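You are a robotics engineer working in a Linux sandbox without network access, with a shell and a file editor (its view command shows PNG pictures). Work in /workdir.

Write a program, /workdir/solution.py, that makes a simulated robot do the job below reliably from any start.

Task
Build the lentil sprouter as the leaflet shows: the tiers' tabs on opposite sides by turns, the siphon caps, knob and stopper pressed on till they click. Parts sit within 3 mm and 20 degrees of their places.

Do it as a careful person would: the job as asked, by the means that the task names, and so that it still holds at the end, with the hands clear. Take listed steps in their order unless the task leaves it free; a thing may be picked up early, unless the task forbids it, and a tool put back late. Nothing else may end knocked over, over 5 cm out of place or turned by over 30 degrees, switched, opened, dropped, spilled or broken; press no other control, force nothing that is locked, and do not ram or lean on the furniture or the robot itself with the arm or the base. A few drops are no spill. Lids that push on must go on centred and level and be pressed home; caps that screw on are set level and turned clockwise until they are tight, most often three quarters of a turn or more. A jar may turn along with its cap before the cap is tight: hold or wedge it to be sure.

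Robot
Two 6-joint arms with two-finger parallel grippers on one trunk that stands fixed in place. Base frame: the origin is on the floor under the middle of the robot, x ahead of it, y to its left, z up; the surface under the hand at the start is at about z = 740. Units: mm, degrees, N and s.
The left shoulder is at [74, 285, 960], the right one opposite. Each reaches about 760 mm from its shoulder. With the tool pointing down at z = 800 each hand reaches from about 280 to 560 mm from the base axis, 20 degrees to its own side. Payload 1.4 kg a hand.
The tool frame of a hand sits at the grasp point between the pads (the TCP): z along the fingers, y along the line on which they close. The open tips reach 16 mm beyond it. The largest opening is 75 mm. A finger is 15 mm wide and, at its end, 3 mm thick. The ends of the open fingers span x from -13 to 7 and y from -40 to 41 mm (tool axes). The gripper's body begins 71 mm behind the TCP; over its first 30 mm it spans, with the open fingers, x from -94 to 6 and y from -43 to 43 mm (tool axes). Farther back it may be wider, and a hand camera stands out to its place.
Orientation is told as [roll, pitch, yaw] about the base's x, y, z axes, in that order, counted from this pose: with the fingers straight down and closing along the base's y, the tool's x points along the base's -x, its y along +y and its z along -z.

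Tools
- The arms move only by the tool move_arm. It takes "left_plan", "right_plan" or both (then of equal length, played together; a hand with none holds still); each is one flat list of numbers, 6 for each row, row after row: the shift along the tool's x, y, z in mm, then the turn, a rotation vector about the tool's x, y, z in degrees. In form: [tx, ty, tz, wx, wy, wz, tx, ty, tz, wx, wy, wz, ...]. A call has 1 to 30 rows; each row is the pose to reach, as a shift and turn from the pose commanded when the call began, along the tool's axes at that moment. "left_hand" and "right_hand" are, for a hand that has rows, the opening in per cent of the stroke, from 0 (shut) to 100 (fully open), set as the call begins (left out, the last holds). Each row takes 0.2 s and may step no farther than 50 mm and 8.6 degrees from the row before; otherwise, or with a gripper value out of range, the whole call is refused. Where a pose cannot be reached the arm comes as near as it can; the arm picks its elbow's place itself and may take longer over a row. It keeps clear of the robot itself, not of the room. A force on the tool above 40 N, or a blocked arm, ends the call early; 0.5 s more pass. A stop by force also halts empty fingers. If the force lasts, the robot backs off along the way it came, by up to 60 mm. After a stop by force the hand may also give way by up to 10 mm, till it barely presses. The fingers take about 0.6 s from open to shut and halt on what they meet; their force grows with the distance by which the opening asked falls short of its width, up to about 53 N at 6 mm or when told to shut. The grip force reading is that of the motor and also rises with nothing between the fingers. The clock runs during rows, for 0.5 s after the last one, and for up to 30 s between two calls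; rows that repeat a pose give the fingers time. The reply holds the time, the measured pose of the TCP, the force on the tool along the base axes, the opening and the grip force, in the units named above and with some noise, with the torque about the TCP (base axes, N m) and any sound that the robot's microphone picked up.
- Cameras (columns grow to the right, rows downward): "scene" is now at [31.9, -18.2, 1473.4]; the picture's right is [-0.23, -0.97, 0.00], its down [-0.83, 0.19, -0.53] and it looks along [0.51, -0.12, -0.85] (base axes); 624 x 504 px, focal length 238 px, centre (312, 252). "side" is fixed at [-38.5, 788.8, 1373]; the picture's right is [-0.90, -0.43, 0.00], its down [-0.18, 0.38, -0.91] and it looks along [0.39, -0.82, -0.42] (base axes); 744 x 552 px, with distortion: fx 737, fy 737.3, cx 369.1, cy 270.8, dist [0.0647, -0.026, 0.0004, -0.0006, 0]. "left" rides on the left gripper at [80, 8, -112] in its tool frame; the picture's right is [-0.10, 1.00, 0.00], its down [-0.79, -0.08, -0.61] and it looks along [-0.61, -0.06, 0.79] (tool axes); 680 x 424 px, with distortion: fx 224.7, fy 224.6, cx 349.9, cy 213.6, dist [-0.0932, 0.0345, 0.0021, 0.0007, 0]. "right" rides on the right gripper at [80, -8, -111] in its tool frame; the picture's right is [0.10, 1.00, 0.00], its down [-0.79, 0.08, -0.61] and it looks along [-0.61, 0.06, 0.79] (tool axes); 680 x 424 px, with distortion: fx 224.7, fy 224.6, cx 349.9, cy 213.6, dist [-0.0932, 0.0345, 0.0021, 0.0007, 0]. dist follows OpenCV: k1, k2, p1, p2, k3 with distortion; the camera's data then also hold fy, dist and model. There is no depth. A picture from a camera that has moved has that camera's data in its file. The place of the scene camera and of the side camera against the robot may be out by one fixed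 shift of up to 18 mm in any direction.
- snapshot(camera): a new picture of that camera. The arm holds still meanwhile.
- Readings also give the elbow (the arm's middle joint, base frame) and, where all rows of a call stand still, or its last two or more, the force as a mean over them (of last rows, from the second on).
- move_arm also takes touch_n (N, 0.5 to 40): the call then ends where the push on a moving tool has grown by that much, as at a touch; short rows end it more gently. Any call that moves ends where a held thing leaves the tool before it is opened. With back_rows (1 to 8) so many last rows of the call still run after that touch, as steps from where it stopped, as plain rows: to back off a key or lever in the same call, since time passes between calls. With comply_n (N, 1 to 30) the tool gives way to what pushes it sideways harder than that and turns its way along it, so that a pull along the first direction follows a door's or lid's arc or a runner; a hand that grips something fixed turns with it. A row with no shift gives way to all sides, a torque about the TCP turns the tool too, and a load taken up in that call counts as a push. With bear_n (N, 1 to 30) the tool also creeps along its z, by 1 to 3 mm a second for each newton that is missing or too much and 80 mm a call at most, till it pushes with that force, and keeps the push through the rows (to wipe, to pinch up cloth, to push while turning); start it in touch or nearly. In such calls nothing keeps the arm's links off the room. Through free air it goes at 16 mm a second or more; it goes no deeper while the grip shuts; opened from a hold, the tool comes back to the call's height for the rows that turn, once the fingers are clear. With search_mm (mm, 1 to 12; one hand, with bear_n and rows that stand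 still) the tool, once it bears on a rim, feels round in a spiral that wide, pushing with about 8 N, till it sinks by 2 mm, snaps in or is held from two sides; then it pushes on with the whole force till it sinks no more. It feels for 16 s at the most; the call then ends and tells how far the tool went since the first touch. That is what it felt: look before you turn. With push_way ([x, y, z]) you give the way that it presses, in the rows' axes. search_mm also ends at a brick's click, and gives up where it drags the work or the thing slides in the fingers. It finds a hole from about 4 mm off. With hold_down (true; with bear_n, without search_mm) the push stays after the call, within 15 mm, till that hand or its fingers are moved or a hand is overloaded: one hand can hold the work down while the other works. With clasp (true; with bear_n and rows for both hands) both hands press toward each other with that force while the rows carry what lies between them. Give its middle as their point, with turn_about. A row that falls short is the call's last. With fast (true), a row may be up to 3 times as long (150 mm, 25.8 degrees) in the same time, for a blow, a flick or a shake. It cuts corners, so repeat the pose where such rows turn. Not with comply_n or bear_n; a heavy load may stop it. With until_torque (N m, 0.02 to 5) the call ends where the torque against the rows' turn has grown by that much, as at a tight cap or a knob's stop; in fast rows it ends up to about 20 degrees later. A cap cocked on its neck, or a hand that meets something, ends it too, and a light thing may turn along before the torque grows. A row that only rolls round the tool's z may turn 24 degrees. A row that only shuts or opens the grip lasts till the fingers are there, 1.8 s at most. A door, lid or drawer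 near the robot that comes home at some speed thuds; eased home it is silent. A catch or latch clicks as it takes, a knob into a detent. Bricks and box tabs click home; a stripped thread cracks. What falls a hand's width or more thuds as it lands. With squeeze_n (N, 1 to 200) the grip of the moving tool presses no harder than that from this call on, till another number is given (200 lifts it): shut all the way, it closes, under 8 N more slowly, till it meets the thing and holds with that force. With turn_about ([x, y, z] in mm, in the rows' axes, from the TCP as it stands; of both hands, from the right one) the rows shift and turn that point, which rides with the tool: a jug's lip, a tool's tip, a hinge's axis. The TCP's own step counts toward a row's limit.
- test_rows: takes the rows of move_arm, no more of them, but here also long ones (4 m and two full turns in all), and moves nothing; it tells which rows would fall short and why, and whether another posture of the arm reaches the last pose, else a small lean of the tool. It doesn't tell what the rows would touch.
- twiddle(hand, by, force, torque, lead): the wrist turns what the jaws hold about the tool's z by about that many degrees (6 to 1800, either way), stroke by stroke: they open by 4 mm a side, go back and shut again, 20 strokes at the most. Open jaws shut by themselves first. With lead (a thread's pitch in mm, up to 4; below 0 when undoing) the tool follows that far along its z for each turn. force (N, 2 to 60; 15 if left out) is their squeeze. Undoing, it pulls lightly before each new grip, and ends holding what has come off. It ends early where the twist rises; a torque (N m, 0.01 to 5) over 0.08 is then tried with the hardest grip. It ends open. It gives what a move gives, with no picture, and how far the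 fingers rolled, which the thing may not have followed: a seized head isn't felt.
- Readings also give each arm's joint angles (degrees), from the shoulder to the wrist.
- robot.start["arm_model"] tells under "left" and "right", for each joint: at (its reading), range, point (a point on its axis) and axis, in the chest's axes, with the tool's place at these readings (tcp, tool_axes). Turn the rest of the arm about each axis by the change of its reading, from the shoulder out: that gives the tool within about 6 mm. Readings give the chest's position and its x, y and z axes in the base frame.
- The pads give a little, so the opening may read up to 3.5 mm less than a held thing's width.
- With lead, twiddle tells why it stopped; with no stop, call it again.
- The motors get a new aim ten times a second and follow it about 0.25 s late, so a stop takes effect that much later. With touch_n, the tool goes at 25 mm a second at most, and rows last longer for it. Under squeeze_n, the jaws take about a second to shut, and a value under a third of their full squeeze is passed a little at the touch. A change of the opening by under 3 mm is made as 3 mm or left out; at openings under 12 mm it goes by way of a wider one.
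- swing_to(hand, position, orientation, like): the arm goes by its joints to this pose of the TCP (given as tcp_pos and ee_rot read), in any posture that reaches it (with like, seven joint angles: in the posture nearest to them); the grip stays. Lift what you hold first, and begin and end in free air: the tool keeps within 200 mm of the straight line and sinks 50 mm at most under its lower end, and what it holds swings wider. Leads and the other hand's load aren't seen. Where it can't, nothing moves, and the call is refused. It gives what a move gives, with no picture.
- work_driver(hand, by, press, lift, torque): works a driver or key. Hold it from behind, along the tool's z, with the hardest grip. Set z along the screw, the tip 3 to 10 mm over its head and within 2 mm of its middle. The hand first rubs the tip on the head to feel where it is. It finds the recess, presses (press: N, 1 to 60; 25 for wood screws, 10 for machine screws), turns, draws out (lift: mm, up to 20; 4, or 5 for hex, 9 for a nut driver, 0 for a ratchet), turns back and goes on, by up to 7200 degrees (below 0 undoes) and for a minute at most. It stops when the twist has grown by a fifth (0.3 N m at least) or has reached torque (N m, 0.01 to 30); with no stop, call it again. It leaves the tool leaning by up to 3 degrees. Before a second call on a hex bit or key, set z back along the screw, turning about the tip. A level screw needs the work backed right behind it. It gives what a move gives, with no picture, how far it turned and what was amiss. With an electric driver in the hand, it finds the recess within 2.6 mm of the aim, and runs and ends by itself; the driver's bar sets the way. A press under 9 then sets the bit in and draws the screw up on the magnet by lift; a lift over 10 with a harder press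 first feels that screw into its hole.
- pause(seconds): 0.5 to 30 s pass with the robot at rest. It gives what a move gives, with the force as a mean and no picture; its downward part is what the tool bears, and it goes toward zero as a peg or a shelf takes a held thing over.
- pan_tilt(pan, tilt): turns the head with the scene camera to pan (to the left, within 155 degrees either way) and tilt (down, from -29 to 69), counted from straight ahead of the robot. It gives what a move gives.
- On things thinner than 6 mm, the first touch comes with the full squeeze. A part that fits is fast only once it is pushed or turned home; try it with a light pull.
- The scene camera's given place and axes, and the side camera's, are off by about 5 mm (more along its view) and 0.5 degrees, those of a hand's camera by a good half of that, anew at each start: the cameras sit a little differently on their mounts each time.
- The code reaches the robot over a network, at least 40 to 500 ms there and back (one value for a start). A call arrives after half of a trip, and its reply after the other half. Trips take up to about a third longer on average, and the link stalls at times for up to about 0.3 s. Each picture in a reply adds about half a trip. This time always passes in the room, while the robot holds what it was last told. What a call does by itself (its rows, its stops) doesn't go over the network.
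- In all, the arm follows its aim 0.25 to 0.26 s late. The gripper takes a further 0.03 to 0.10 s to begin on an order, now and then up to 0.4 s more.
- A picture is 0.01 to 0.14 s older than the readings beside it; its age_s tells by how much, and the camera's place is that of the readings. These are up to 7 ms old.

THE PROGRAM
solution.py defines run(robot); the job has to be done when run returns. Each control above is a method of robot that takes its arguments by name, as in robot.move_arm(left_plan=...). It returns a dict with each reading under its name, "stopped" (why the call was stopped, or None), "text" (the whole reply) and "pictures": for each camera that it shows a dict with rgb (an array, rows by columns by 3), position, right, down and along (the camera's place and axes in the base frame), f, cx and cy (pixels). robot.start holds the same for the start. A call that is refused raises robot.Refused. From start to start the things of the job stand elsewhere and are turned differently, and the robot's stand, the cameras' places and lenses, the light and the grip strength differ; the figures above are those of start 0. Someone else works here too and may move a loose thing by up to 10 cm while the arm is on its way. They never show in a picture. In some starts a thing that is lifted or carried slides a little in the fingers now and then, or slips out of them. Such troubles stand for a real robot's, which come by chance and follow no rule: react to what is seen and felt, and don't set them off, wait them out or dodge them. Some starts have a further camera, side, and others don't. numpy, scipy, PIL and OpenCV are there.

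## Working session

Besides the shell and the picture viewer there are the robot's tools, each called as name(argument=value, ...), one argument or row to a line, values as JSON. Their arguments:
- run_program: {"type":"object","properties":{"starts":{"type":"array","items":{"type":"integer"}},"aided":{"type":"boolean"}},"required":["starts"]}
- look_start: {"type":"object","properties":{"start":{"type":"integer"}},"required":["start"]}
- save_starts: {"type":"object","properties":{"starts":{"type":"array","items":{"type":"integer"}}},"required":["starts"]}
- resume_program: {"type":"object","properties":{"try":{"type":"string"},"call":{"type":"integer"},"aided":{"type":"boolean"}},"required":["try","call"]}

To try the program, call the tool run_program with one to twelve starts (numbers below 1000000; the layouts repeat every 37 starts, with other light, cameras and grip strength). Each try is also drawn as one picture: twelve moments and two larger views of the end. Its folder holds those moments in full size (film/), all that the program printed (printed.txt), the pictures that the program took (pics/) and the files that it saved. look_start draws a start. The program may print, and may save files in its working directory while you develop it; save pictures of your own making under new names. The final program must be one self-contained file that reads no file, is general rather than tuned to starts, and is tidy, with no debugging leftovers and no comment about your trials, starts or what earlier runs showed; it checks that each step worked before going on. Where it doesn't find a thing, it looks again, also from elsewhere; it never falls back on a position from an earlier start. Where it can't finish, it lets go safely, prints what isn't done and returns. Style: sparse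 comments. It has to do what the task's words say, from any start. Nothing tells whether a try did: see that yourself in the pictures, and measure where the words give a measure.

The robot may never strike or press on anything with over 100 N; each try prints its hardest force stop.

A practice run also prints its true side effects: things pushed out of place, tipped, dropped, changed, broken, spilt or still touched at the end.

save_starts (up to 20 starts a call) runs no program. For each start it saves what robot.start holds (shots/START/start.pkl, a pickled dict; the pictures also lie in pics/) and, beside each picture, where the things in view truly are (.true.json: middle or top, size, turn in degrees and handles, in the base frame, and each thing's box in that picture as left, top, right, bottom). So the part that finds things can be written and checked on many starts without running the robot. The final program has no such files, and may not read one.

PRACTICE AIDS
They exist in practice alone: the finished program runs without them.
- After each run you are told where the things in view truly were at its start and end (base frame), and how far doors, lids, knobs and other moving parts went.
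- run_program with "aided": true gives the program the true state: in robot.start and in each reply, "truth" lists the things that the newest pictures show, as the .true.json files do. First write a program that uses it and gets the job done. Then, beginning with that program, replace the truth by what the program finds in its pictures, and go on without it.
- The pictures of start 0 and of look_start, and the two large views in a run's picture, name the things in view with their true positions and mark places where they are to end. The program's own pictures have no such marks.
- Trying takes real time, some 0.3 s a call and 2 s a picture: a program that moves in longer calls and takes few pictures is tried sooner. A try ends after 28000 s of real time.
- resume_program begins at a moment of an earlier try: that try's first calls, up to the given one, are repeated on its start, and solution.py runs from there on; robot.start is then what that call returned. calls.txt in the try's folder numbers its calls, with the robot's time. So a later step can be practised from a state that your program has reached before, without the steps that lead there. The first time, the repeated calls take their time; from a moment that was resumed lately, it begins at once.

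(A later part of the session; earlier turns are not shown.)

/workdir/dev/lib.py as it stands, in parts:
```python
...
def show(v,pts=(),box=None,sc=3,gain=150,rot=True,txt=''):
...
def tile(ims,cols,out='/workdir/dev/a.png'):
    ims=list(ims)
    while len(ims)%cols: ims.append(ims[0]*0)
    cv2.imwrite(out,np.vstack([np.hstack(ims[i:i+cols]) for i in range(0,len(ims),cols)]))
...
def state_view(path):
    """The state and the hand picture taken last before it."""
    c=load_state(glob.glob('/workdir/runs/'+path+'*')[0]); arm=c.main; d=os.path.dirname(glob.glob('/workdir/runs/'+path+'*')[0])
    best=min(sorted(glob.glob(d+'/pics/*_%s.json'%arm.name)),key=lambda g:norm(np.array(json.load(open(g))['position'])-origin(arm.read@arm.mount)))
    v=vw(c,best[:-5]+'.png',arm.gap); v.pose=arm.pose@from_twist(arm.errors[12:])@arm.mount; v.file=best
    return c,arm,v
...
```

```bash
cd /workdir; cat src/e_room.py src/f_eyes.py
```

```text
# ---------------------------------------------------------------- the room

class Room:
    """The table, and how high things stand on it: space is free where a view shows the table through it."""

    CELL = 6.0
    CORNER = np.array([-60.0, -780.0, TABLE])
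    SHAPE = (180, 260, 60)

    def __init__(self):
        self.cells = self.CORNER + self.CELL * np.stack(np.mgrid[:self.SHAPE[0], :self.SHAPE[1], :1], -1)[:, :, 0]
        self.heights = np.full(self.SHAPE[:2], np.inf)
        self.depth = self.front = self.ends = self.field = None

    def carve(self, view, reach):
        table = cv2.erode((likeness(view.smooth, 'table') > 0.4).astype(np.float32), np.ones((2, 2))) * (1 - view.hidden)
        near = norm(self.cells - origin(view.pose)) < reach
        for height in (220, 170, 130, 100, 80, 60, 48, 36, 24, 12, 0):
            open_ = near & (self.heights > height)
            if TABLE + height < view.pose[2, 3] - 50:
                free = view.sample(table, view.pixels(self.cells[open_] + [0, 0, height])) > 0.6
                self.heights[open_] = np.where(free, height, self.heights[open_])

    def find_table(self):
        labels, count = ndimage.label(ndimage.binary_opening(self.heights == 0, iterations=2))
        bare = self.cells[(labels > 0) & (np.bincount(labels.ravel())[labels] > 250)]
        if len(bare) < 500:
            raise Failed('the table is not in sight')
        depths = bare @ heading(np.arange(-70, 70.1, 0.5)).T
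        fronts = np.percentile(depths, 0.2, axis=0)
        best = np.argmax((depths < fronts + 20).sum(0))
        self.depth, self.front = -70 + 0.5 * best, fronts[best]
        self.ends = np.percentile(bare @ heading(self.depth + 90), [0.1, 99.9])
        self.bare = bare
        log('table', self.depth, self.front, self.ends)  # dev

    def on_table(self, points, margin):
        along = points @ heading(self.depth + 90)
        return (points @ heading(self.depth) > self.front + margin) & (along > self.ends[0] + margin)

    def assume(self, height, back):
        """Before the table has been looked over: things of this height, up to the depth back."""
        depth = self.cells @ heading(self.depth)
        self.build(np.where(depth < back, height, np.inf))

    def update(self, parts):
        for part in parts:
            if part.mark:
                near = norm((self.cells - part.middle)[..., :2]) < part.kind.radius + (28 if part.kind.big else 16)
                self.heights[near & self.on_table(self.cells, 0)] = 0
        self.build(self.heights)

    def build(self, heights):
        along = self.cells @ heading(self.depth + 90)
        heights = np.where(self.cells @ heading(self.depth) < self.front + 15, 0, heights)
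        heights = np.where(along < self.ends[0] + 20, 0, heights)
        heights = ndimage.grey_opening(np.minimum(heights, 1000), (2, 2))
        solid = heights[..., None] > self.CELL * np.arange(self.SHAPE[2])
        self.field = (ndimage.distance_transform_edt(~solid) * self.CELL - self.CELL).astype(np.float32)

    def distance(self, points):
        """From points to the wall at the table's right end and to all that is not a part."""
        index = np.moveaxis((points - self.CORNER) / self.CELL, -1, 0)
        clutter = ndimage.map_coordinates(self.field, index, order=1, mode='nearest')
        return np.minimum(clutter, points @ heading(self.depth + 90) - self.ends[0])


# ---------------------------------------------------------------- moving about and looking

# Middle and half size of the plate that carries the arms.
PLATFORM = np.array([(40, 0, 875), (120, 415, 20)])
# Where to look first: share of the way from right to left, depth on the table, swing and lean of the hand.
SURVEY = [(0.15, 150, 15, -10), (0.3, 260, 50, 20), (0.5, 140, -30, -10), (0.85, 160, -45, 0), (0.7, 280, 10, 25),
          (0.55, 130, 55, -10)]


class Workcell:
    def __init__(self, robot):
        self.robot = robot
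        self.arms = [Arm(robot, 'right'), Arm(robot, 'left')]
        self.main, self.active = None, self.arms[0]
        self.calibration = Calibration(self.arms)
        self.room = Room()
        self.bowl, self.lid = Part('bowl', BOWL, 'white'), Part('lid', LID, 'white')
        self.tiers = [Part(colour + ' tier', TIER, colour) for colour in ('green', 'yellow', 'orange')]
        self.caps = [Part('siphon cap', CAP, 'red') for _ in range(3)]
        self.knob, self.stopper = Part('knob', KNOB, 'wood'), Part('stopper', STOPPER, 'blue')
        self.parts = [self.bowl, *self.tiers, self.lid, *self.caps, self.knob, self.stopper]
        self.stack = [self.bowl]

    def standing(self):
        return [part for part in self.parts if part.mark]

    def clearance(self, arm, poses, gap, ignore=(), load=None):
        """The least room round the hand and its load at each pose; the table counts as farther than it is."""
        points, radii = arm.balls(poses, gap)
        if load is not None:
            points = np.concatenate([points, carry(poses, load)], -2)
            radii = np.append(radii, np.zeros(len(load)))
        room = np.minimum(self.room.distance(points), points[..., 2] - TABLE + np.where(radii < 2, 8, 3))
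        room = np.minimum(room, norm(np.maximum(np.abs(points - PLATFORM[0]) - PLATFORM[1], 0)))
        for part in self.standing():
            near = norm(points - part.middle) < part.kind.radius + 110
            if part not in ignore and near.any():
                room[near] = np.minimum(room[near], part.distance(points[near]))
        for other in self.arms:
            if other is not arm:
                centres, sizes = other.balls(other.pose, other.gap)
                for centre, size in zip(centres[-30::2], sizes[-30::2]):
                    room = np.minimum(room, norm(points - centre) - size - 40)
        return (room - radii).min(-1)

    def travel(self, arm, goal, gap=None):
        """Takes the hand to goal by the roomiest of several ways, and settles nothing."""
        arm.wobble = np.eye(4)
        load = carry(arm.grip, arm.held.kind.hull) if arm.held else None
        for _ in range(3):
            start, end = arm.q, arm.joints(goal)
            if not np.isfinite(end).all():
                raise Failed('a pose is out of reach')
            best = (np.inf, 0, None)
            for route in self.routes(arm, start, end):
                path = np.vstack([np.linspace(a, b, 16, endpoint=False) for a, b in zip(route, route[1:])] + [end])
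                poses = arm.pose_at(path)
                room = self.clearance(arm, poses, max(arm.gap, gap or 0), load=load)
                length = np.append(0, np.cumsum(norm(np.diff(origin(poses), axis=0)) + np.abs(np.diff(path, axis=0)).max(1)))
                wanted = np.minimum(np.minimum(room[0] + length / 3, room[-1] + (length[-1] - length) / 3), 25)
                lack = max((wanted - room).max(), 0)
                cost = length[-1] + 40 * lack + 1000 * (room.min() < min(room[0], room[-1], 4) - 1)
                if cost < best[0]:
                    best = (cost, room.min() - min(room[0], room[-1], 4), path)
                if lack < 3:
                    break
            log('travel', arm.name, origin(goal), end, 'cost %.0f room %.0f' % best[:2], len(best[2]))  # dev
            if best[1] < -4:
                raise Failed('there is no free way for the hand')
            if arm.follow(best[2], gap):
                return
            arm.go(shift(z=20) @ arm.pose) if arm.room(shift(z=20) @ arm.pose) > 0 else None
        raise Failed('the arm is held up on its way')

    @staticmethod
    def routes(arm, start, end):
        def raised(q, by, back):
            pose = arm.pose_at(q)
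            for more in (0, 25, 50, 80):
                moved = shift(*(-(back + more) * heading(q[0]) + [0, 0, by])) @ pose
                if arm.room(moved) > 0:
                    return arm.joints(moved)
            return q + [0, -by / 6, 0, 0, 0, 0]

        yield [start, end]
        for by, back in ((30, 0), (70, 0), (120, 0), (70, 70), (190, 0), (150, 90)):
            yield [start, raised((start + end) / 2, by, back), end]
            yield [start, raised(start, by, back), end]
            yield [start, raised(end, by, back), end]
            yield [start, raised(start, by, back), raised(end, by, back), end]
        for reach in (230, 320):
            high = [arm.joints(tool_pose(origin(arm.base) + reach * heading(q[0]) + [0, 0, 70], q[0] - q[5], 10))
                    for q in (start, end)]
            yield [start, raised(start, 40, 0), *high, raised(end, 40, 0), end]

    def park(self, arm):
        yaws = arm.side * np.arange(0, 61, 10.0)
        poses = tool_pose(origin(arm.base) + 170 * heading(yaws) + [0, 0, 60], yaws, 0)
        room = np.minimum(self.clearance(arm, poses, STROKE), 70) + np.abs(yaws) / 20
        self.travel(arm, poses[np.argmax(room)], None if arm.held else STROKE)

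    def cover(self, view, part=None):
        """Marks what the hand, its load and the parts in front of part hide in a view."""
        view.hidden[:] = 0
        arm = getattr(view, 'arm', None)
        if arm:
            tool = view.pose @ inverse(from_twist(arm.errors[12:]) @ arm.mount)
            pieces = [finger_piece(k, side, view.gap) for k in range(4) for side in (-1, 1)]
            pieces += [np.column_stack(grid((-94, 7), (-45, 45), (-66, -100))),
                       np.column_stack(grid((-70, -14), (-30, 30), (-90, -150)))]
            if arm.held and arm.held is not part:
                pieces.append(carry(arm.grip, arm.held.kind.body))
            for piece in pieces:
                view.hide(carry(tool, piece), 10 if not arm.calibrated else 2 if part is arm.held else 4)
        if part is None or not part.mark:
            return
        eye = origin(view.pose)
        for other in self.standing():
            beneath = other.built and not part.on_table
            if other is not part and not beneath and norm(other.middle - eye) < norm(part.middle - eye):
                view.hide(other.body(), 3)
            if other.kind is TIER and other.turn_known and (other is part or not beneath):
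                view.hide(carry(other.pose, TAB), 2)

    def sight(self, view, part):
        """Measures a part in a view and notices if it has been moved; gives a sighting or None."""
        distance = norm(part.middle - origin(view.pose))
        if distance > (620 if part.kind.big else 400) or norm(view.flat(part.middle)) > 1.6:
            return None
        self.cover(view, part)
        shown = view.shows(view.pixels(view.outline(part.body(), 40)[0])).mean()
        if shown < 0.4:
            return None
        rough = not view.arm.calibrated
        fit = None if rough else Fit(view, [part.body()], part.colour, [5, 5, 3], count=160 if part.kind.big else 48)
        start = np.zeros(3)
        if (rough or fit.quality < 0.55) and (part.on_table or part.kind.big):
            others = [other.middle for other in self.standing() if other.colour == part.colour and other is not part]
            foot = part.spot
            places = [place for score, place in best_places([view], part, foot, 70 if rough else 130, 4)
                      if score > 0.55 and all(norm((place - other)[:2]) > part.kind.radius + 4 for other in others)]
            if places:
                start = places[0] - foot
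                fit = Fit(view, [part.body() + start], part.colour, [12, 12, 12 if rough else 2], (10, 7, 4, 2.5, 2.5))
        if fit is None:
            return None
        log('    sight %-12s d %.0f shown %.2f q %.2f' % (part.name, distance, fit.shown, fit.quality), start + fit.shift)  # dev
        if fit.quality < 0.55 or fit.shown < 0.35:
            if shown > 0.8 and not rough and not part.built and self.bare_at(view, part.middle, 0.5 * part.kind.radius) > 0.8:
                log('    LOST', part.name)  # dev
                part.mark = None
            return None
        point = part.mark.point + start + fit.free_shift
        miss = point - part.mark.point
        if not rough and miss @ np.linalg.solve(fit.covariance + (2 + distance / 100) ** 2 * np.eye(3), miss) > 9:
            log('    MOVED', part.name, miss)  # dev
            self.displace(part, start + fit.shift)
        part.seen = view
        return part.mark, point, fit.covariance

    def displace(self, part, by):
        """Notes that a part has been moved, and with it the whole stack if it is on that."""
        along = [other for other in self.standing() if other.built] if part.built else [part]
        for other in along:
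            other.put(shift(*by[:2]) @ other.pose)
        part.turn_known = part.built and part.turn_known

    @staticmethod
    def bare_at(view, centre, radius):
        pixels = view.pixels(centre + np.vstack([circle(radius * share, 0, 16) for share in (0.3, 0.65, 1)]))
        return (view.match('table', pixels) > 0.4).mean()

    def look(self, arm):
        view = arm.snapshot()
        view.pose = arm.camera(view.q, arm.errors)
        arm.wobble = np.eye(4)
        self.measure(view)
        return view

    def measure(self, view):
        arm = view.arm
        parts = [part for part in self.standing() if part not in self.stack[:-1] and (part.kind.big or arm.calibrated)
                 and not (part.built and part.kind is CAP)]
        seen = [sighting for sighting in (self.sight(view, part) for part in parts) if sighting]
        if seen:
            self.calibration.add(view, seen)
            self.calibration.solve()
            wobble = from_twist(view.sighting['wobble'])
            view.pose = arm.camera(view.q, arm.errors) @ wobble
            mount = from_twist(arm.errors[12:]) @ arm.mount
            arm.wobble = mount @ wobble @ inverse(mount)
            log('  look', arm.name, len(seen), 'wobble', view.sighting['wobble'], 'miss', view.sighting['miss'])  # dev
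        self.cover(view)

    def scene(self):
        picture = self.robot.snapshot(camera='scene')['pictures']['scene']
        return View(picture, table_tint(picture['rgb']))

    def get_bearings(self):
        """Finds the table and the big parts from the head, with the arms out of the way."""
        picture = self.robot.start['pictures']['scene']
        self.room.carve(View(picture, table_tint(picture['rgb'])), 1300)
        self.room.find_table()
        self.room.assume(100, self.room.front + 350)
        for arm in self.arms:
            self.park(arm)
        pan, tilt = self.robot.start['head pan, tilt']
        for aside in (0, 20, -20):
            if aside:
                self.robot.pan_tilt(pan=pan + aside, tilt=tilt)
            view = self.scene()
            self.room.carve(view, 1300)
            self.room.find_table()
            self.find([view], self.parts[:5])
            if all(part.mark for part in self.parts[:5]):
                break
        if not self.bowl.mark:
            raise Failed('the bowl is not in sight')
        self.room.assume(70, self.bowl.middle @ heading(self.room.depth) + 120)

    def find(self, views, parts):
        """Looks all over the table for those of the parts whose place is not known."""
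        room = self.room
        centre = heading(room.depth) * (room.front + 200) + heading(room.depth + 90) * (room.ends[0] + 330) + [0, 0, TABLE]
        for part in parts:
            if part.mark:
                continue
            best = (0.5, None)
            for score, foot in best_places(views, part, centre, 480, 6):
                taken = any(norm((foot - other.middle)[:2]) < other.kind.radius + part.kind.radius - 4
                            for other in self.standing())
                if taken or score < 0.5 or not room.on_table(foot, -15):
                    continue
                if not part.kind.big:
                    misfit, pose = self.posture(views, part, foot)
                    score = score - misfit / 2
                else:
                    pose = shift(*foot)
                log('  find', part.name, '%.2f' % score, foot)  # dev
                if score > best[0]:
                    best = (score, pose)
            if best[1] is not None:
                part.put(best[1], (30, 30, 0.2))
                part.turn_known = False

    def posture(self, views, part, foot):
        """Whether a small part stands or lies at foot, and which way: the misfit (0 to 1) and the pose."""
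        kind = part.kind
        views = [view for view in views if view.shows(view.pixels(foot + circle(20, 10, 8))).all()
                 and norm(view.flat(foot)) < 1.3]
        views = sorted(views, key=lambda view: norm(foot - origin(view.pose)))[:3]
        if not views:
            return 0.5, shift(*foot)

        def lying(yaw):
            return resting(kind, foot, yaw, 90)

        def trial(pose):
            fits = [Fit(view, [carry(pose, kind.body)], part.colour, [6, 6, 0.5], (6, 3, 2.5), 40) for view in views]
            return np.mean([fit.misfit for fit in fits]), shift(*np.median([fit.shift for fit in fits], 0) * [1, 1, 0]) @ pose

        standing = trial(shift(*foot))
        if standing[0] < 0.1 and len(views) > 1:
            return standing
        yaw = min(np.arange(0, 180, 15.0), key=lambda yaw: trial(lying(yaw))[0])
        fallen = min((trial(lying(yaw + more)) for more in (-8, -4, 0, 4, 8)), key=lambda result: result[0])
        log('  posture', part.name, foot, 'standing %.2f lying %.2f' % (standing[0], fallen[0]), bearing(fallen[1][:3, 2]))  # dev
        return standing if standing[0] < fallen[0] + (0 if kind is CAP else 0.15) else fallen

    def find_turn(self, view, part):
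        """A tier's or the lid's turn, from the dark hole of its pipe or neck."""
        x, z, radius = part.kind.hole
        self.cover(view, part)
        eye = origin(view.pose)  # dev
        light = np.ptp(view.smooth, axis=-1) if part.kind is TIER else view.smooth.max(-1)

        def contrast(yaws):
            poses = shift(*part.mark.point) @ turn(Z, yaws)
            inner = view.pixels(carry(poses, circle(0.45 * radius, z, 6, x)))
            outer = view.pixels(carry(poses, circle(radius + 1.6, z, 12, x)))
            ring = np.percentile(view.sample(light, outer), 35, axis=1)
            return np.log((ring + 0.05) / (view.sample(light, inner).mean(1) + 0.05)) * view.shows(outer).all(1)

        yaws = np.arange(0, 360, 1.5)
        strength = contrast(yaws)
        yaw = yaws[np.argmax(strength)]
        rival = strength[np.abs(wrap(yaws - yaw)) > 20].max()
        spot = origin(shift(*part.mark.point) @ turn(Z, yaw) @ shift(x, 0, z))
        for _ in range(3):
            patch = spot + np.vstack([circle(share * (radius + 1.2), 0, int(30 * share)) for share in (0.2, 0.4, 0.6, 0.8, 1)])
            values = view.sample(light, view.pixels(patch))
            weight = np.maximum((values.min() + np.percentile(values[-30:], 35)) / 2 - values, 0) + 1e-9
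            spot = weight @ patch / weight.sum()
        offset = spot - part.mark.point
        log('    turn', part.name, 'd %.0f strength %.2f rival %.2f yaw %.1f -> %.1f r %.1f' % (norm(spot - eye), strength.max(), rival, yaw, bearing(offset), norm(offset[:2])))  # dev
        if strength.max() < max(0.15, 2 * rival) or abs(norm(offset[:2]) - x) > 3:
            return None
        part.attitude, part.turn_known = turn(Z, bearing(offset)), True
        return spot

    def open_end(self, view, part):
        """Evidence that the foot of a lying part (above 0) or its top (below 0) is the hollow end."""
        kind, eye = part.kind, origin(view.pose)
        self.cover(view, part)
        facing = part.attitude[:3, 2] @ (eye - part.middle) / norm(eye - part.middle)
        face = view.pixels(carry(part.pose, circle(2.0, kind.height * (facing > 0), 8)))
        flank = view.pixels(part.middle + circle(3.0, kind.radius - 1, 8))
        width = abs(facing) * 2 * kind.radius * view.focal[0] / norm(eye - part.middle)
        if width < 6 or not view.shows(np.vstack([face, flank])).all():
            return 0.0
        ratio = np.median(view.sample(view.rgb, face).max(-1)) / np.median(view.sample(view.rgb, flank).max(-1))
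        log('    end', part.middle, 'facing %.2f width %.1f ratio %.2f' % (facing, width, ratio))  # dev
        return np.sign(facing) * np.clip(np.log(ratio / 0.22) / 0.4, -1, 1) * min(width / 10, 1)

    def viewpoints(self, arm, target, distances, aims=(14,)):
        """Tool poses whose camera sees target at an angle aim off the fingers' direction, and their traits."""
        towards = bearing(target - origin(arm.base))
        swing, lean, distance, aim = grid(np.arange(-90, 91, 15), np.arange(-20, 46, 10), distances, aims)
        ahead = distance[:, None] * turn(Y, -aim)[:, :3, 2] + origin(arm.mount) * [1, 0, 1]
        poses = tool_pose(target, towards + swing, lean) @ shift(*-ahead.T)
        keep = arm.room(poses) > 4
        poses = poses[keep]
        load = carry(arm.grip, arm.held.kind.hull) if arm.held else None
        room = self.clearance(arm, poses, STROKE, load=load) if len(poses) else np.zeros(0)
        return poses, distance[keep], swing[keep], lean[keep], room

    def survey(self, arm):
        """Pictures from several sides, which calibrate the arm and show what stands where."""
        ahead, left = heading(self.room.depth), heading(self.room.depth + 90)
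        places = np.array([part.middle for part in self.standing() if part.kind.big])
        low, high = (places @ left).min(), (places @ left).max()
        views = []
        for share, depth, swing_wish, lean_wish in SURVEY:
            target = (low + share * (high - low)) * left + (self.room.front + depth) * ahead + [0, 0, TABLE]
            poses, distance, swing, lean, room = self.viewpoints(arm, target, (300, 350, 400, 460, 530), (14, 25, 38))
            merit = np.minimum(room, 40) * 4 - distance / 4 - np.abs(lean - lean_wish) * 1.5 - np.abs(swing - swing_wish)
            if len(poses) and room[np.argmax(merit)] > 25:
                self.travel(arm, poses[np.argmax(merit)], STROKE)
                views.append(self.look(arm))
        if not arm.calibrated:
            if not arm.measure_mount(views):
                raise Failed('the fingertips cannot be made out')
            self.calibration.solve(6)
            arm.calibrated = True
            for _ in range(2):
                self.review(views)
        return views

    def review(self, views):
        """Measures earlier views anew with what is known by now."""
        for view in views:
            stale = getattr(view, 'sighting', None)
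            self.calibration.sightings = [other for other in self.calibration.sightings if other is not stale]
            view.pose = view.arm.camera(view.q, view.arm.errors)
            self.measure(view)
```

```bash
cd /workdir; cat src/g_hands.py src/h_build.py; cat dev/lib.py dev/lg.sh
```

```text
# ---------------------------------------------------------------- handling

RISE = 40.0
TURNS = np.arange(-180, 180, 10.0)


def lifted(pose, height):
    return shift(z=height) @ pose


def pinch(top, yaw, lean, depth):
    """The tool pose whose fingertips lie about the plumb line through top and reach down by depth."""
    pose = tool_pose(top, yaw, lean) @ shift(0, 0, 3 - TIP)
    return lifted(pose, top[..., 2] - depth - carry(pose, finger_piece(0, 1, 0))[..., 2].min(-1))


def holds(part):
    """The ways to take a part as it stands or lies, as tool poses in its own axes."""
    kind = part.kind
    if part.upright:
        yaw, lean, side = grid(TURNS, np.arange(-5, 56, 5), (-1, 1) if kind.wall else (0,))
        top = np.array([0, 0, kind.hold_top])
        if kind.wall:
            # The flat pads have to lie evenly on the curved wall.
            back = (kind.hold_depth - 6) / 2 * (np.tan(np.radians(42 - lean)) - np.tan(np.radians(lean)))
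            top = top + (side * (kind.wall + 1.7))[:, None] * heading(yaw + 90) - back[:, None] * heading(yaw)
        return pinch(top, yaw, lean, kind.hold_depth)
    axis = part.attitude[:3, 2]
    yaw, lean = grid(bearing(axis) + np.array([0, 180]), np.arange(-30, 49, 6))
    return inverse(part.pose) @ pinch(part.middle + 1.5 * axis, yaw, lean, kind.radius - 1.5)


class Handler(Workcell):
    def use(self, arm):
        if self.active is not arm:
            self.park(self.active)
            self.active = arm
        if not arm.calibrated:
            self.survey(arm)

    def inspect(self, arm, part):
        """Close looks until it is known how the part lies and is turned."""
        tried, hollow = [], 0.0
        for _ in range(4):
            poses, distance, swing, lean, room = self.viewpoints(arm, part.middle, (200, 230, 260, 300, 350), (8, 16))
            if not len(poses):
                break
            merit = np.minimum(room, 25) * 6 - distance / 2 - np.abs(swing) / 5
            if part.upright:
                merit -= np.maximum(lean, 10)
            else:
                facing = (origin(poses @ arm.mount) - part.middle) @ part.attitude[:3, 2] / distance
                merit += 150 * np.minimum(np.abs(facing), 0.7)
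            for earlier in tried:
                merit += np.minimum(np.abs(swing - earlier), 45) * 2
            tried.append(swing[np.argmax(merit)])
            self.travel(arm, poses[np.argmax(merit)])
            view = self.look(arm)
            if not part.mark:
                return False
            if part.seen is not view:
                continue
            if not part.upright:
                hollow += self.open_end(view, part)
                if hollow < -0.6:
                    part.put(resting(part.kind, part.spot, bearing(-part.attitude[:3, 2]), 90), (2, 2, 0.2))
                if abs(hollow) > 0.6:
                    return True
            elif part.built or not part.kind.hole or self.find_turn(view, part) is not None:
                return True
        return False

    def locate(self, part):
        self.use(self.main)
        for _ in range(3):
            if part.mark and self.inspect(self.main, part):
                return
            part.mark = None
            self.find(self.survey(self.main), [other for other in self.parts if not other.built])
        raise Failed(f'the {part.name} is not to be found')

    def rate(self, arm, poses, part):
        """How easily the hand takes or leaves a part at each tool pose; minus infinity where it can't."""
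        keys = np.round(1000 * poses.reshape(-1, 16) + 0.123).astype(int)
        _, first, spread = np.unique(keys, axis=0, return_index=True, return_inverse=True)
        unique = poses.reshape(-1, 4, 4)[first]
        merit = np.full(len(unique), -np.inf)
        reach = arm.room(unique, lifted(unique, RISE))
        for batch in np.array_split(np.flatnonzero(reach > 0), 1 + len(unique) // 1000):
            if len(batch):
                room = np.min([self.clearance(arm, lifted(unique[batch], height), gap, [part]) for height, gap in
                               ((0, part.kind.width), (0, part.kind.opening), (RISE / 2, part.kind.opening))], 0)
                merit[batch] = np.where(room > 1.5, 60 * np.log(np.clip(room, 1, 14)), -np.inf)
                merit[batch] += 20 * np.log(np.minimum(reach[batch], 15) + 2)
        return merit[spread.ravel()].reshape(poses.shape[:-2])

    def choose(self, arm, part, targets, costs):
        """The best hold by which the part can be taken and left at one of the targets, and its merit."""
        ways = holds(part)
        picks = part.pose @ ways
        own = part.distance(carry(picks, hand_balls(part.kind.opening)[0])) - hand_balls(part.kind.opening)[1]
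        merit = self.rate(arm, picks, part) + np.where(own.min(-1) > 2, 8 * np.minimum(own.min(-1), 5), -np.inf)
        ways, merit = ways[np.isfinite(merit)], merit[np.isfinite(merit)]
        if not len(ways):
            return -np.inf, None
        lean = -np.degrees(np.arcsin(ways[:, 2, 0]))
        merit -= part.upright * np.abs(lean - 12) * (0.4 if part.kind.big else 1.0)
        total = merit + self.rate(arm, targets[:, None] @ ways, part) - costs[:, None]
        target, way = np.unravel_index(np.argmax(total), total.shape)
        log('choose', arm.name, part.name, len(ways), 'merit %.0f of %.0f, cost %.0f' % (merit[way], total.max(), costs[target]), 'lean %.0f' % -np.degrees(np.arcsin((part.pose @ ways[way])[2, 0])), arm.joints(part.pose @ ways[way]), arm.joints(targets[target] @ ways[way]))  # dev
        return total.max(), ways[way]

    def take(self, arm, part, hold):
        kind, planned = part.kind, part.pose
        self.travel(arm, lifted(planned @ hold, RISE), kind.opening)
        for height in (kind.hold_depth + 5, 0):
            self.look(arm)
            if not part.mark or norm(origin(part.pose - planned)) > 8:
                raise Failed(f'the {part.name} has been moved')
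            goal = shift(*origin(part.pose - planned)) @ lifted(planned @ hold, height)
            arm.lower(goal, pace=6)
            if norm(origin(arm.pose - goal)) > 1.5:
                arm.lower(goal)
            if arm.pose[2, 3] > goal[2, 3] + 4:
                raise Failed(f'something is in the way of the {part.name}')
        self.look(arm)
        pose = part.pose if part.mark else planned
        arm.set_gap(0, 4)
        if not kind.width / 2 < arm.gap < kind.width + 3:
            raise Failed(f'the fingers missed the {part.name}')
        arm.held, arm.grip = part, inverse(arm.pose) @ pose
        arm.grip[1, 3] = inverse(hold)[1, 3]
        part.mark, part.built = None, False
        log('grip', part.name, to_twist(hold @ arm.grip))  # dev
        arm.go(lifted(arm.pose, RISE), 10)

    def aim(self, arm, targets, costs):
        """The best of the targets for the part in the hand."""
        merit = self.rate(arm, targets @ inverse(arm.grip), arm.held) - costs
        if not np.isfinite(merit.max()):
            raise Failed(f'there is no way to put the {arm.held.name} down')
        return targets[np.argmax(merit)]

    def measure_load(self, arm, view):
        """Where a big part truly hangs in the fingers."""
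        part = arm.held
        self.cover(view, part)
        pose = arm.pose @ arm.grip
        if part.kind is TIER:
            view.hide(carry(pose, TAB), 3)
        fit = Fit(view, [carry(pose, part.kind.body)], part.colour, (3, 3, 3, 1.5, 1.5), (12, 8, 5, 2.5, 2.5), 160)
        log('  held', part.name, 'shown %.2f q %.2f' % (fit.shown, fit.quality), fit.shift, fit.tilt, 'sd', np.sqrt(np.diag(fit.covariance)))  # dev
        if fit.quality > 0.5 and part.kind.big:
            arm.grip = inverse(arm.pose) @ fit.motion @ pose

    def let_go(self, arm):
        part, pose = arm.held, arm.pose @ arm.grip
        arm.set_gap(part.kind.opening, 4)
        arm.held = None
        arm.go(lifted(arm.pose, RISE), 8)
        return pose

    def sites(self, part, count=8):
        """Free places on the table that the main arm reaches with ease."""
        spots = self.room.cells[::3, ::3].reshape(-1, 3) + [0, 0, 6]
        reach = norm((spots - origin(self.main.base))[:, :2])
        spots = spots[(reach > 220) & (reach < 560) & self.room.on_table(spots, part.kind.radius + 30)]
        free = np.min([self.room.distance(spots)] + [other.distance(spots) for other in self.standing()
                                                      if other is not part], 0) - part.kind.radius
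        merit = np.minimum(free, 90) - np.abs(norm((spots - origin(self.main.base))[:, :2]) - 350) / 3
        merit[free < 15] = -np.inf
        sites = []
        while len(sites) < count and np.isfinite(merit.max()):
            sites.append((*spots[np.argmax(merit), :2], TABLE, merit.max()))
            merit[norm(spots - spots[np.argmax(merit)]) < 45] = -np.inf
        return np.reshape(sites, (-1, 4))

    def table_targets(self, part, upright):
        """Poses on the table, with their costs; a lying part is to be stood up, or else laid to suit that."""
        sites = self.sites(part)
        if not len(sites):
            raise Failed('there is no free place on the table')
        index, yaw, tilt = grid(range(len(sites)), TURNS, (0,) if upright else (12, 18, 24, 90))
        sites = sites[index.astype(int)]
        costs = -sites[:, 3] / 2 + np.where(tilt < 90, 2 * tilt, 300)
        outward = bearing(sites[:, :3] - origin(self.main.base))
        costs += (tilt == 90) * np.abs(wrap(yaw + 180 - outward)) * 2
        return resting(part.kind, sites, yaw, tilt), costs

    def set_down(self, arm, target):
        part = arm.held
        self.travel(arm, lifted(target @ inverse(arm.grip), RISE))
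        self.look(arm)
        arm.go(lifted(target @ inverse(arm.grip), 8))
        arm.lower(lifted(target @ inverse(arm.grip), -6), 4, 2)
        log('set down', origin(arm.pose @ arm.grip - target)); side(self, part.name)  # dev
        pose = self.let_go(arm)
        middle, axis = origin(pose @ shift(z=part.kind.height / 2)), pose[:3, 2]
        if axis[2] > 0.8:
            part.put(shift(*pose[:2, 3], TABLE) @ turn(Z, bearing(pose[:3, 0])))
        else:
            part.put(resting(part.kind, np.append(middle[:2], TABLE), bearing(axis), 90))
        side(self, part.name)  # dev

    def rearrange(self, part):
        """Stands a part up, or moves it to where the main arm can work with it."""
        targets, costs = self.table_targets(part, part.upright)
        for arm in sorted(self.arms, key=lambda arm: arm is not self.main):
            merit, hold = self.choose(arm, part, targets, costs)
            if np.isfinite(merit):
                self.use(arm)
                self.take(arm, part, hold)
                return self.set_down(arm, self.aim(arm, targets, costs))
        raise Failed(f'neither hand can take the {part.name}')

    def fetch(self, part, targets, costs):
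        """Takes a part into the main hand so that it can be left at one of the targets."""
        for _ in range(4):
            self.locate(part)
            merit, hold = self.choose(self.main, part, targets, costs) if part.upright else (-np.inf, None)
            if np.isfinite(merit):
                return self.take(self.main, part, hold)
            self.rearrange(part)
        raise Failed(f'the {part.name} cannot be brought to its place')


# ---------------------------------------------------------------- the job

TRIES = 6
# How high the foot of the next part lies over that of the one it nests in, and how deep it nests.
STEP, NEST = {BOWL: 44.0, TIER: 36.0}, 6.0
# Push fits: where the foot of the part enters (x, z on what takes it), and how far it then sinks.
FITS = {CAP: (24.0, 29.5, 19.5), KNOB: (0.0, 24.0, 13.0), STOPPER: (33.3, 20.5, 9.0)}


class Builder(Handler):
    def take_stock(self):
        self.get_bearings()
        self.main = self.active = min(self.arms, key=lambda arm: norm(self.bowl.middle - origin(arm.base)))
        views = self.survey(self.main)
        self.find(views, self.parts)
        self.review(views)
        self.room.heights[:] = np.inf
        for view in views:
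            self.room.carve(view, 800)
        self.room.find_table()
        self.room.update(self.parts)
        for part in self.parts[1:5]:
            for view in views if part.mark else ():
                self.find_turn(view, part)

    def access(self, spot):
        """How well the other parts could be taken, each in its turn, with the stack growing at spot."""
        total = 0
        for part, height in zip(self.parts[1:], (50, 86, 122, 158, 158, 158, 158, 182, 200)):
            self.parts[0] = Part('stack', Kind(68, height, [(68, 0)], (0, 0, 0)), None)
            self.parts[0].put(shift(*spot))
            if part.mark:
                total += np.clip(self.rate(self.main, part.pose @ holds(part), part).max(), 0, 190)
        self.parts[0] = self.bowl
        return total

    def place_bowl(self):
        """Brings the bowl nearer if it stands where the arm is too stretched for fine work."""
        arm, bowl = self.main, self.bowl
        self.locate(bowl)

        def strain(spot):
            return 1.5 * max(norm((spot - origin(arm.base))[:2]) - 460, 0)

        if strain(bowl.spot) > 100:
            spots = self.sites(bowl)[:, :3]
            gains = np.array([self.access(spot) - strain(spot) for spot in spots]) - self.access(bowl.spot) + strain(bowl.spot)
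            log('bowl sites', spots, gains)  # dev
            if (gains > 60).any():
                targets, costs = shift(*spots[gains > 60].T) @ bowl.attitude, -gains[gains > 60]
                merit, hold = self.choose(arm, bowl, targets, costs)
                if np.isfinite(merit):
                    self.take(arm, bowl, hold)
                    self.set_down(arm, self.aim(arm, targets, costs))
                    self.locate(bowl)
        bowl.built = True

    def hover(self, targets, costs, back=0.0):
        """Holds the load over the best of the targets, given in the stack's top part, and sees that this is there."""
        arm, top = self.main, self.stack[-1]
        for _ in range(3):
            before = shift(*top.mark.point)
            target = self.aim(arm, before @ targets, costs)
            tool = target @ inverse(arm.grip)
            self.travel(arm, lifted(shift(*-back * heading(bearing(-tool[:3, 0]))) @ tool, RISE))
            view = self.look(arm)
            if top.seen is not view:
                if not self.inspect(arm, top):
                    raise Failed(f'the {top.name} is not in sight')
                if norm(top.mark.point - origin(before)) < 3:
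                    self.travel(arm, lifted(tool, RISE))
                    view = self.look(arm)
            if norm(top.mark.point - origin(before)) < 8:
                self.measure_load(arm, view)
                return shift(*top.mark.point) @ inverse(before) @ target, view
        raise Failed('the stack does not stay in its place')

    def find_way_in(self, entry, sink, play):
        """Pokes about entry, always where the opening is likeliest to be, until the held part sinks in."""
        arm = self.main
        offsets = np.column_stack(grid(np.arange(-7, 7.1, 0.5), np.arange(-7, 7.1, 0.5), [0]))
        chance = np.exp(-norm(offsets) / 1.2)
        covers = norm(offsets[:, None] - offsets) < play
        for _ in range(14):
            goal = shift(*offsets[np.argmax(covers @ chance)]) @ entry @ inverse(arm.grip)
            for height in (12, 7, 3.5):
                if height < arm.pose[2, 3] - goal[2, 3] + 4:
                    arm.go(lifted(goal, height), 6)
            arm.lower(lifted(goal, -sink - 3), 4, 2)
            reached = origin(arm.pose @ arm.grip - entry)
            log('poke', offsets[np.argmax(covers @ chance)], reached); side(self, arm.held.name, self.stack[-1].name)  # dev
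            if reached[2] < -3.5:
                return
            chance *= 1 - 0.85 * (norm((offsets - reached)[:, :2]) < play)
            arm.go(lifted(arm.pose, 9 - reached[2]))
        raise Failed(f'the {arm.held.name} does not go in')

    def stack_on(self, part, yaw):
        arm, beneath = self.main, self.stack[-1]
        seats = shift(z=STEP[beneath.kind]) @ turn(Z, yaw + TURNS)
        costs = np.where(TURNS == 0, 0, 100 + np.abs(TURNS))
        for _ in range(4):
            self.fetch(part, shift(*beneath.mark.point) @ seats, costs)
            seat, _ = self.hover(seats, costs)
            save_state(self, 'over_' + part.name.split()[0])  # dev
            self.find_way_in(lifted(seat, NEST), NEST, 2.0)
            self.let_go(arm)
            part.put(seat, (5, 5, 0.5))
            if not self.inspect(arm, part):
                raise Failed(f'the {part.name} is not on the stack')
            self.cover(part.seen, part)
            fit = Fit(part.seen, [part.body()], part.colour, (3, 3, 3, 3, 3), count=160)
            miss = origin(fit.motion @ part.pose - shift(*beneath.mark.point) @ seats[0])
            log('nested', miss, 'tilt', fit.tilt, 'q %.2f' % fit.quality, 'yaw %.1f of %.1f' % (part.yaw, wrap(yaw))); side(self, part.name, beneath.name)  # dev
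            if norm(fit.tilt) < 2 and norm(miss) < 4 and abs(wrap(part.yaw - yaw)) < 8:
                part.built = True
                self.stack.append(part)
                return
        raise Failed(f'the {part.name} does not sit right')

    def press_on(self, part):
        arm, base = self.main, self.stack[-1]
        x, z, sink = FITS[part.kind]

        def seats():
            return base.attitude @ shift(x, 0, z - sink) @ turn(Z, TURNS)

        self.fetch(part, shift(*base.mark.point) @ seats(), 0 * TURNS)
        seat, view = self.hover(seats(), 0 * TURNS, 10)
        entry = lifted(seat, sink)
        hole = self.find_turn(view, base) if x else None
        if hole is not None:
            log('entry', hole - origin(entry))  # dev
            entry[:3, 3] = hole
        self.entry = entry; save_state(self, 'over_' + part.name.split()[-1])  # dev
        arm.clicked = False
        self.find_way_in(entry, sink, 1.5)
        if not arm.clicked:
            arm.push(30, sink)
        log('pushed', arm.clicked, origin(arm.pose @ arm.grip - entry))  # dev
        self.let_go(arm)
        part.put(lifted(entry, -sink))
        side(self, part.name, base.name)  # dev
        if not arm.clicked:
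            raise Failed(f'the {part.name} did not click')
        part.built = True
        self.displace(base, np.zeros(2))

    def add_cap(self):
        loose = [cap for cap in self.caps if not cap.built]
        self.press_on(min(loose, key=lambda cap: (not cap.mark, bool(cap.mark) and not cap.upright)))

    def free_hand(self):
        """Backs off from what the hand was doing, and puts down what it holds."""
        arm = self.active
        if arm.room(lifted(arm.pose, RISE)) > -5 and self.clearance(arm, arm.pose, arm.gap) < 25:
            arm.go(lifted(arm.pose, RISE), 8)
        if arm.held:
            upright = (arm.pose @ arm.grip)[2, 2] > 0.9
            self.set_down(arm, self.aim(arm, *self.table_targets(arm.held, upright)))

    def persist(self, step, *arguments):
        for attempt in range(TRIES):
            try:
                if attempt:
                    self.free_hand()
                step(*arguments)
                save_state(self, 'done')  # dev
                return
            except Failed as trouble:
                print(f'Trouble: {trouble}.')
                log('TROUBLE', trouble)  # dev
        raise Failed('it went wrong too often')

    def build(self):
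        if not self.main:  # dev
            self.persist(self.take_stock)
        if not self.bowl.built:  # dev
            self.persist(self.place_bowl)
        yaw = self.room.depth - 90
        for tier in self.tiers:
            if not tier.built:  # dev
                self.persist(self.stack_on, tier, yaw)
            if sum(cap.built for cap in self.caps) <= self.tiers.index(tier):  # dev
                self.persist(self.add_cap)
            yaw = tier.yaw + 180
        if not self.lid.built:  # dev
            self.persist(self.stack_on, self.lid, self.tiers[-1].yaw)
        for part in self.knob, self.stopper:
            if not part.built:  # dev
                self.persist(self.press_on, part)
        self.persist(self.park, self.main)
import glob,os,pickle,sys
for f in sorted(glob.glob('/workdir/src/[a-y]_*.py')): exec(compile(open(f).read(),f,'exec'))
np.set_printoptions(precision=2,suppress=True,linewidth=200)
import json
def load(f):
    p=json.load(open(f[:-4]+'.json')); p['rgb']=cv2.imread(f)[:,:,::-1].copy(); return p
def show(v,pts=(),box=None,sc=3,gain=150,rot=True,txt=''):
    im=np.clip(v.rgb[:,:,::-1]*gain,0,255).astype('uint8'); im=cv2.resize(im,None,fx=sc,fy=sc,interpolation=cv2.INTER_CUBIC)
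    for k,c in enumerate(pts):
        c=np.asarray(c)
        if len(c)==0: continue
        if c.shape[-1]==3: c=v.pixels(c)
        for p in (c+0.5)*sc: cv2.circle(im,(int(p[0]),int(p[1])),1,[(255,255,0),(255,0,255),(0,255,255),(255,255,255)][k%4],-1 if sc>2 else 1)
    if box is not None:
        u,w,h=box; im=cv2.getRectSubPix(im,(int(w*sc),int(h*sc)),(float(np.clip(u[0],0,680)*sc),float(np.clip(u[1],0,424)*sc)))
    im=im[::-1,::-1].copy() if rot else im
    cv2.putText(im,txt,(3,14),0,.5,(255,255,255)); return im
def tile(ims,cols,out='/workdir/dev/a.png'):
    ims=list(ims)
    while len(ims)%cols: ims.append(ims[0]*0)
    cv2.imwrite(out,np.vstack([np.hstack(ims[i:i+cols]) for i in range(0,len(ims),cols)]))
def log(*a): print(*a)
def true_feet(things):
    out={}
    for t in things:
        n=t['name']; c=np.array(t['centre'],float); c[2]=t['foot_top_z'][0]
        k=[k for k in ('green','yellow','orange spr','bowl','sprouter lid','siphon','knob','stopper') if k in n]
        if not k: continue
        k={'orange spr':'orange','sprouter lid':'lid','siphon':'cap'}.get(k[-1],k[-1])
        if 'tier' in n: c-=10*heading(t['yaw'])
        out.setdefault(k,[]).append((c,t['yaw'],t['tilt']))
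    return out
_log=log
exec(open('/workdir/dev/hooks.py').read()); log=_log
def quiet():
    global log; log=lambda *a:None
def vw(cell,f,gap=75):
    arm=[a for a in cell.arms if f.endswith(a.name+'.png')][0]
    v=View(load(f),arm.tint); v.arm,v.q,v.gap=arm,arm.read_joints(v.pose@inverse(arm.mount)),gap; v.pose=arm.camera(v.q,arm.errors); return v
def state_view(path):
    """The state and the hand picture taken last before it."""
    c=load_state(glob.glob('/workdir/runs/'+path+'*')[0]); arm=c.main; d=os.path.dirname(glob.glob('/workdir/runs/'+path+'*')[0])
    best=min(sorted(glob.glob(d+'/pics/*_%s.json'%arm.name)),key=lambda g:norm(np.array(json.load(open(g))['position'])-origin(arm.read@arm.mount)))
    v=vw(c,best[:-5]+'.png',arm.gap); v.pose=arm.pose@from_twist(arm.errors[12:])@arm.mount; v.file=best
    return c,arm,v
def pic_at(run,call):
    """The picture file of a snapshot call (1-based, as in the log)."""
    d=glob.glob('/workdir/runs/%s*'%run)[0]; st,calls=pickle.load(open(d+'/calls.pkl','rb'))
    first=int(open(d+'/out.txt').readline().split()[0]); n,kw,r=calls[call-1-(first if first>3 else 0)]; cam=kw['camera']; p=np.array(r['pictures'][cam]['position'])
    fs=[g for g in sorted(glob.glob(d+'/pics/*_%s.json'%cam)) if norm(np.array(json.load(open(g))['position'])-p)<0.06 and int(os.path.basename(g)[:3])>=call]
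    return fs[0][:-5]+'.png'
def crops(run,calls,box=(330,215,200,150),sc=3,cols=2):
    ims=[]
    for k in calls:
        f=pic_at(run,k); im=cv2.getRectSubPix(cv2.imread(f),box[2:],box[:2])[::-1,::-1]; im=cv2.resize(im,None,fx=sc,fy=sc,interpolation=cv2.INTER_CUBIC)
        cv2.putText(im,'%d %s'%(k,os.path.basename(f)),(3,14),0,.5,(255,255,255)); ims.append(im)
    tile(ims,cols)
#!/bin/bash
# lg.sh RUN [from] [to] : compact log
f=$(ls -d /workdir/runs/$1*/out.txt | head -1)
grep -v -e '  sight' -e ' miss \[' -e 'travel ' -e '  play' -e '  find' -e '    turn' -e posture "$f" | awk -v a=${2:-0} -v b=${3:-99999} '$1+0>=a && $1+0<=b || $1 !~ /^[0-9]+$/' | cut -c1-${4:-190}
```

View /workdir/start0/pics/000_side.png

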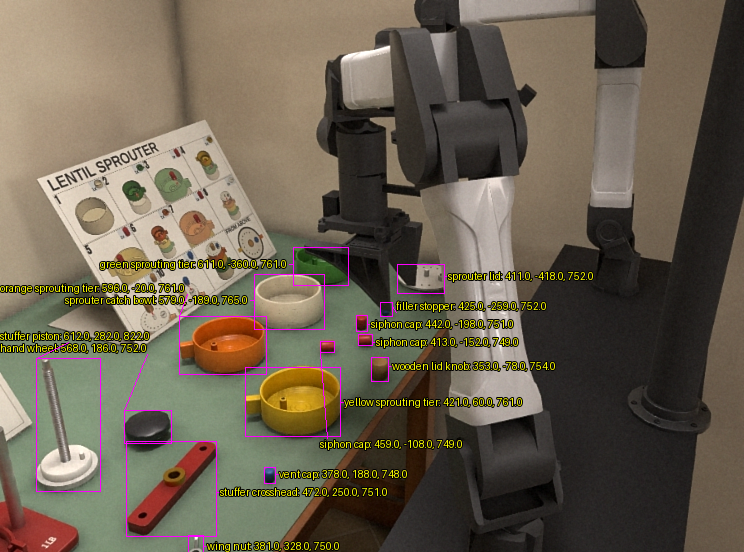

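```bash
cd /workdir; ls runs; ls runs/022_start10 | head -50; ls runs/022_start10/pics | wc -l; dev/lg.sh 022 300 579 150 | grep -v -e TRUTH -e '   push' | head -90
```

```text
002_start1
004_start3
005_start3
006_start10
006_start3
006_start5
007_start3
008_start3
008_start7
009_start3
010_start3
011_start3
012_start3
013_start3
014_start3
015_start3
016_start2
017_start2
018_start2
019_start2
020_start2
021_start2
022_start10
023_start10
calls.pkl
calls.txt
film
film.png
out.txt
pics
printed.txt
solution.py
state_015_done.pkl
state_017_done.pkl
state_029_over_green.pkl
state_040_done.pkl
state_054_over_cap.pkl
state_067_done.pkl
state_081_over_yellow.pkl
state_092_done.pkl
state_185_over_cap.pkl
state_197_done.pkl
state_212_over_orange.pkl
state_223_done.pkl
state_276_over_cap.pkl
state_290_done.pkl
state_302_over_lid.pkl
state_422_over_lid.pkl
state_435_done.pkl
state_448_over_knob.pkl
state_499_done.pkl
state_511_over_stopper.pkl
state_578_done.pkl
state_579_done.pkl
310
 [ 1.52  1.84 -2.32]
 [ 1.62  1.86 -2.25]
 [ 1.6   1.86 -2.18]
 [ 1.47  1.86 -2.45]
 [ 1.47  1.9  -2.18]]
302  495.9   held lid shown 0.84 q 0.58 [-0.73  0.71  3.51] [-0.86 -5.19] sd [0.29 0.18 0.44 0.53 0.51]
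307  503.3 poke [0. 0. 0.] [ 0.66  0.32 -1.54]
314  510.3 poke [-1. -1.  0.] [-1.16 -1.08 -2.66]
321  517.5 poke [-1.5  2.   0. ] [-1.67  2.05 -2.53]
328  525.0 poke [ 2.  -1.5  0. ] [ 0.18 -0.24 -2.56]
334  531.0 poke [ 2. -2.  0.] [-0.54 -1.36 -2.47]
341  538.0 poke [ 3.  -1.5  0. ] [ 4.04 -1.83  2.3 ]
348  545.2 poke [2.  2.5 0. ] [ 0.09  1.55 -2.31]
355  552.1 poke [ 1. -3.  0.] [ 1.77 -2.74  1.75]
362  559.3 poke [3. 2. 0.] [-0.46  1.53 -1.64]
369  566.6 poke [3. 2. 0.] [ 0.25  1.77 -2.73]
376  573.6 poke [3.5 1.  0. ] [4.28 0.92 3.26]
383  580.8 poke [-4.  -0.5  0. ] [-2.99  0.28 -2.95]
391  589.1 poke [-2.  -3.5  0. ] [-1.4  -2.51 -1.7 ]
397  594.7 poke [2.  3.5 0. ] [1.35 3.46 3.31]
399  596.0 TROUBLE the lid does not go in
404  606.8 set down [0.24 0.04 2.44]
410  616.5 choose right lid 250 merit 238 of 453, cost 0 lean 15 [ -8.33  22.26 128.52  28.45 106.58  98.  ] [14.53 37.53 66.11 60.2  96.9  23.89]
418  629.9 grip lid [ 0.1   0.55  0.22 -0.13 -0.11 -0.15]
422  638.8   held lid shown 0.83 q 0.58 [-0.45  0.1  -0.27] [-0.14 -3.52] sd [0.31 0.17 0.55 0.51 0.58]
429  648.8 poke [0. 0. 0.] [ 0.38  0.55 -6.08]
434  654.6 nested [1.43 2.05 0.17] tilt [-0.21 -0.27] q 0.74 yaw -91.0 of -89.1
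437  659.2 choose right knob 218 merit 252 of 427, cost -0 lean 15 [ 39.74  20.78 132.04  21.61 105.42  80.14] [ 14.18  38.6   62.67  64.47  82.55 -33
445  671.9 grip knob [-0.53  0.45 -0.68  0.22  0.12  0.05]
448  678.8   held knob shown 0.54 q 1.00 [ 0.49  0.52 -0.23] [0.08 0.06] sd [0.78 1.08 1.03 2.47 1.81]
453  685.7 poke [0. 0. 0.] [ 1.54  1.41 -0.36]
460  693.0 poke [-0.5  0.   0. ] [-0.26  0.61 -1.96]
467  699.8 poke [ 0.5 -1.5  0. ] [-1.09 -2.53 -0.52]
474  707.1 poke [ 0.5 -1.   0. ] [ 1.3   0.21 -1.63]
482  715.7 poke [-1.  -0.5  0. ] [ 0.53  0.49 -1.59]
489  724.0 poke [-1.  -0.5  0. ] [  0.15  -0.   -12.41]
495  729.1 HEARD snap
496  730.9 pushed True [  0.1   -0.43 -15.06]
501  738.6 choose right stopper 190 merit 247 of 359, cost -0 lean 20 [ 27.51  11.61 145.1   19.5  110.98  88.08] [  8.17  34.09  69.67  61.51  75.74 
508  750.8 grip stopper [-0.08  0.13  0.79 -0.03  0.11 -0.05]
511  756.4   held stopper shown 0.46 q 1.00 [ 3.2  -2.09 -3.68] [-0.26 -0.45] sd [1.57 1.12 1.41 2.2  3.68]
511  756.4 entry [-1.03  0.63  0.  ]
516  763.7 poke [0. 0. 0.] [ 1.25 -0.68 -0.13]
522  769.2 poke [-0.5  0.5  0. ] [-0.67  0.88  0.34]
529  776.3 poke [-1.5 -1.   0. ] [-2.62 -0.37  0.34]
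536  783.4 poke [-0.5 -2.   0. ] [-0.99 -1.91 -0.24]
543  790.5 poke [1.5 2.  0. ] [ 0.44  2.44 -0.51]
550  797.6 poke [2. 1. 0.] [2.56 0.34 0.29]
557  805.0 poke [0. 0. 0.] [ 0.85 -0.14  0.  ]
564  812.9 poke [ 1.5 -3.   0. ] [ 1.99 -3.16 -7.83]
574  821.7 HEARD snap
575  823.6 pushed True [  2.08  -3.62 -10.05]
```

```bash
cd /workdir/dev; cat > t1.py <<'E'
exec(open('lib.py').read())
ims=[]
for s in ('022_start10/state_302_over_lid','022_start10/state_448_over_knob','022_start10/state_511_over_stopper','022_start10/state_276_over_cap'):
    c,arm,v=state_view(s); print(v.file)
    top=c.stack[-1]
    ims.append(show(v,[],box=((340,200),300,220),sc=3,txt=s))
tile(ims,2)
E
python t1.py
```

```text
/workdir/runs/022_start10/pics/343_right.json
/workdir/runs/022_start10/pics/495_right.json
/workdir/runs/022_start10/pics/560_right.json
/workdir/runs/022_start10/pics/316_right.json
```

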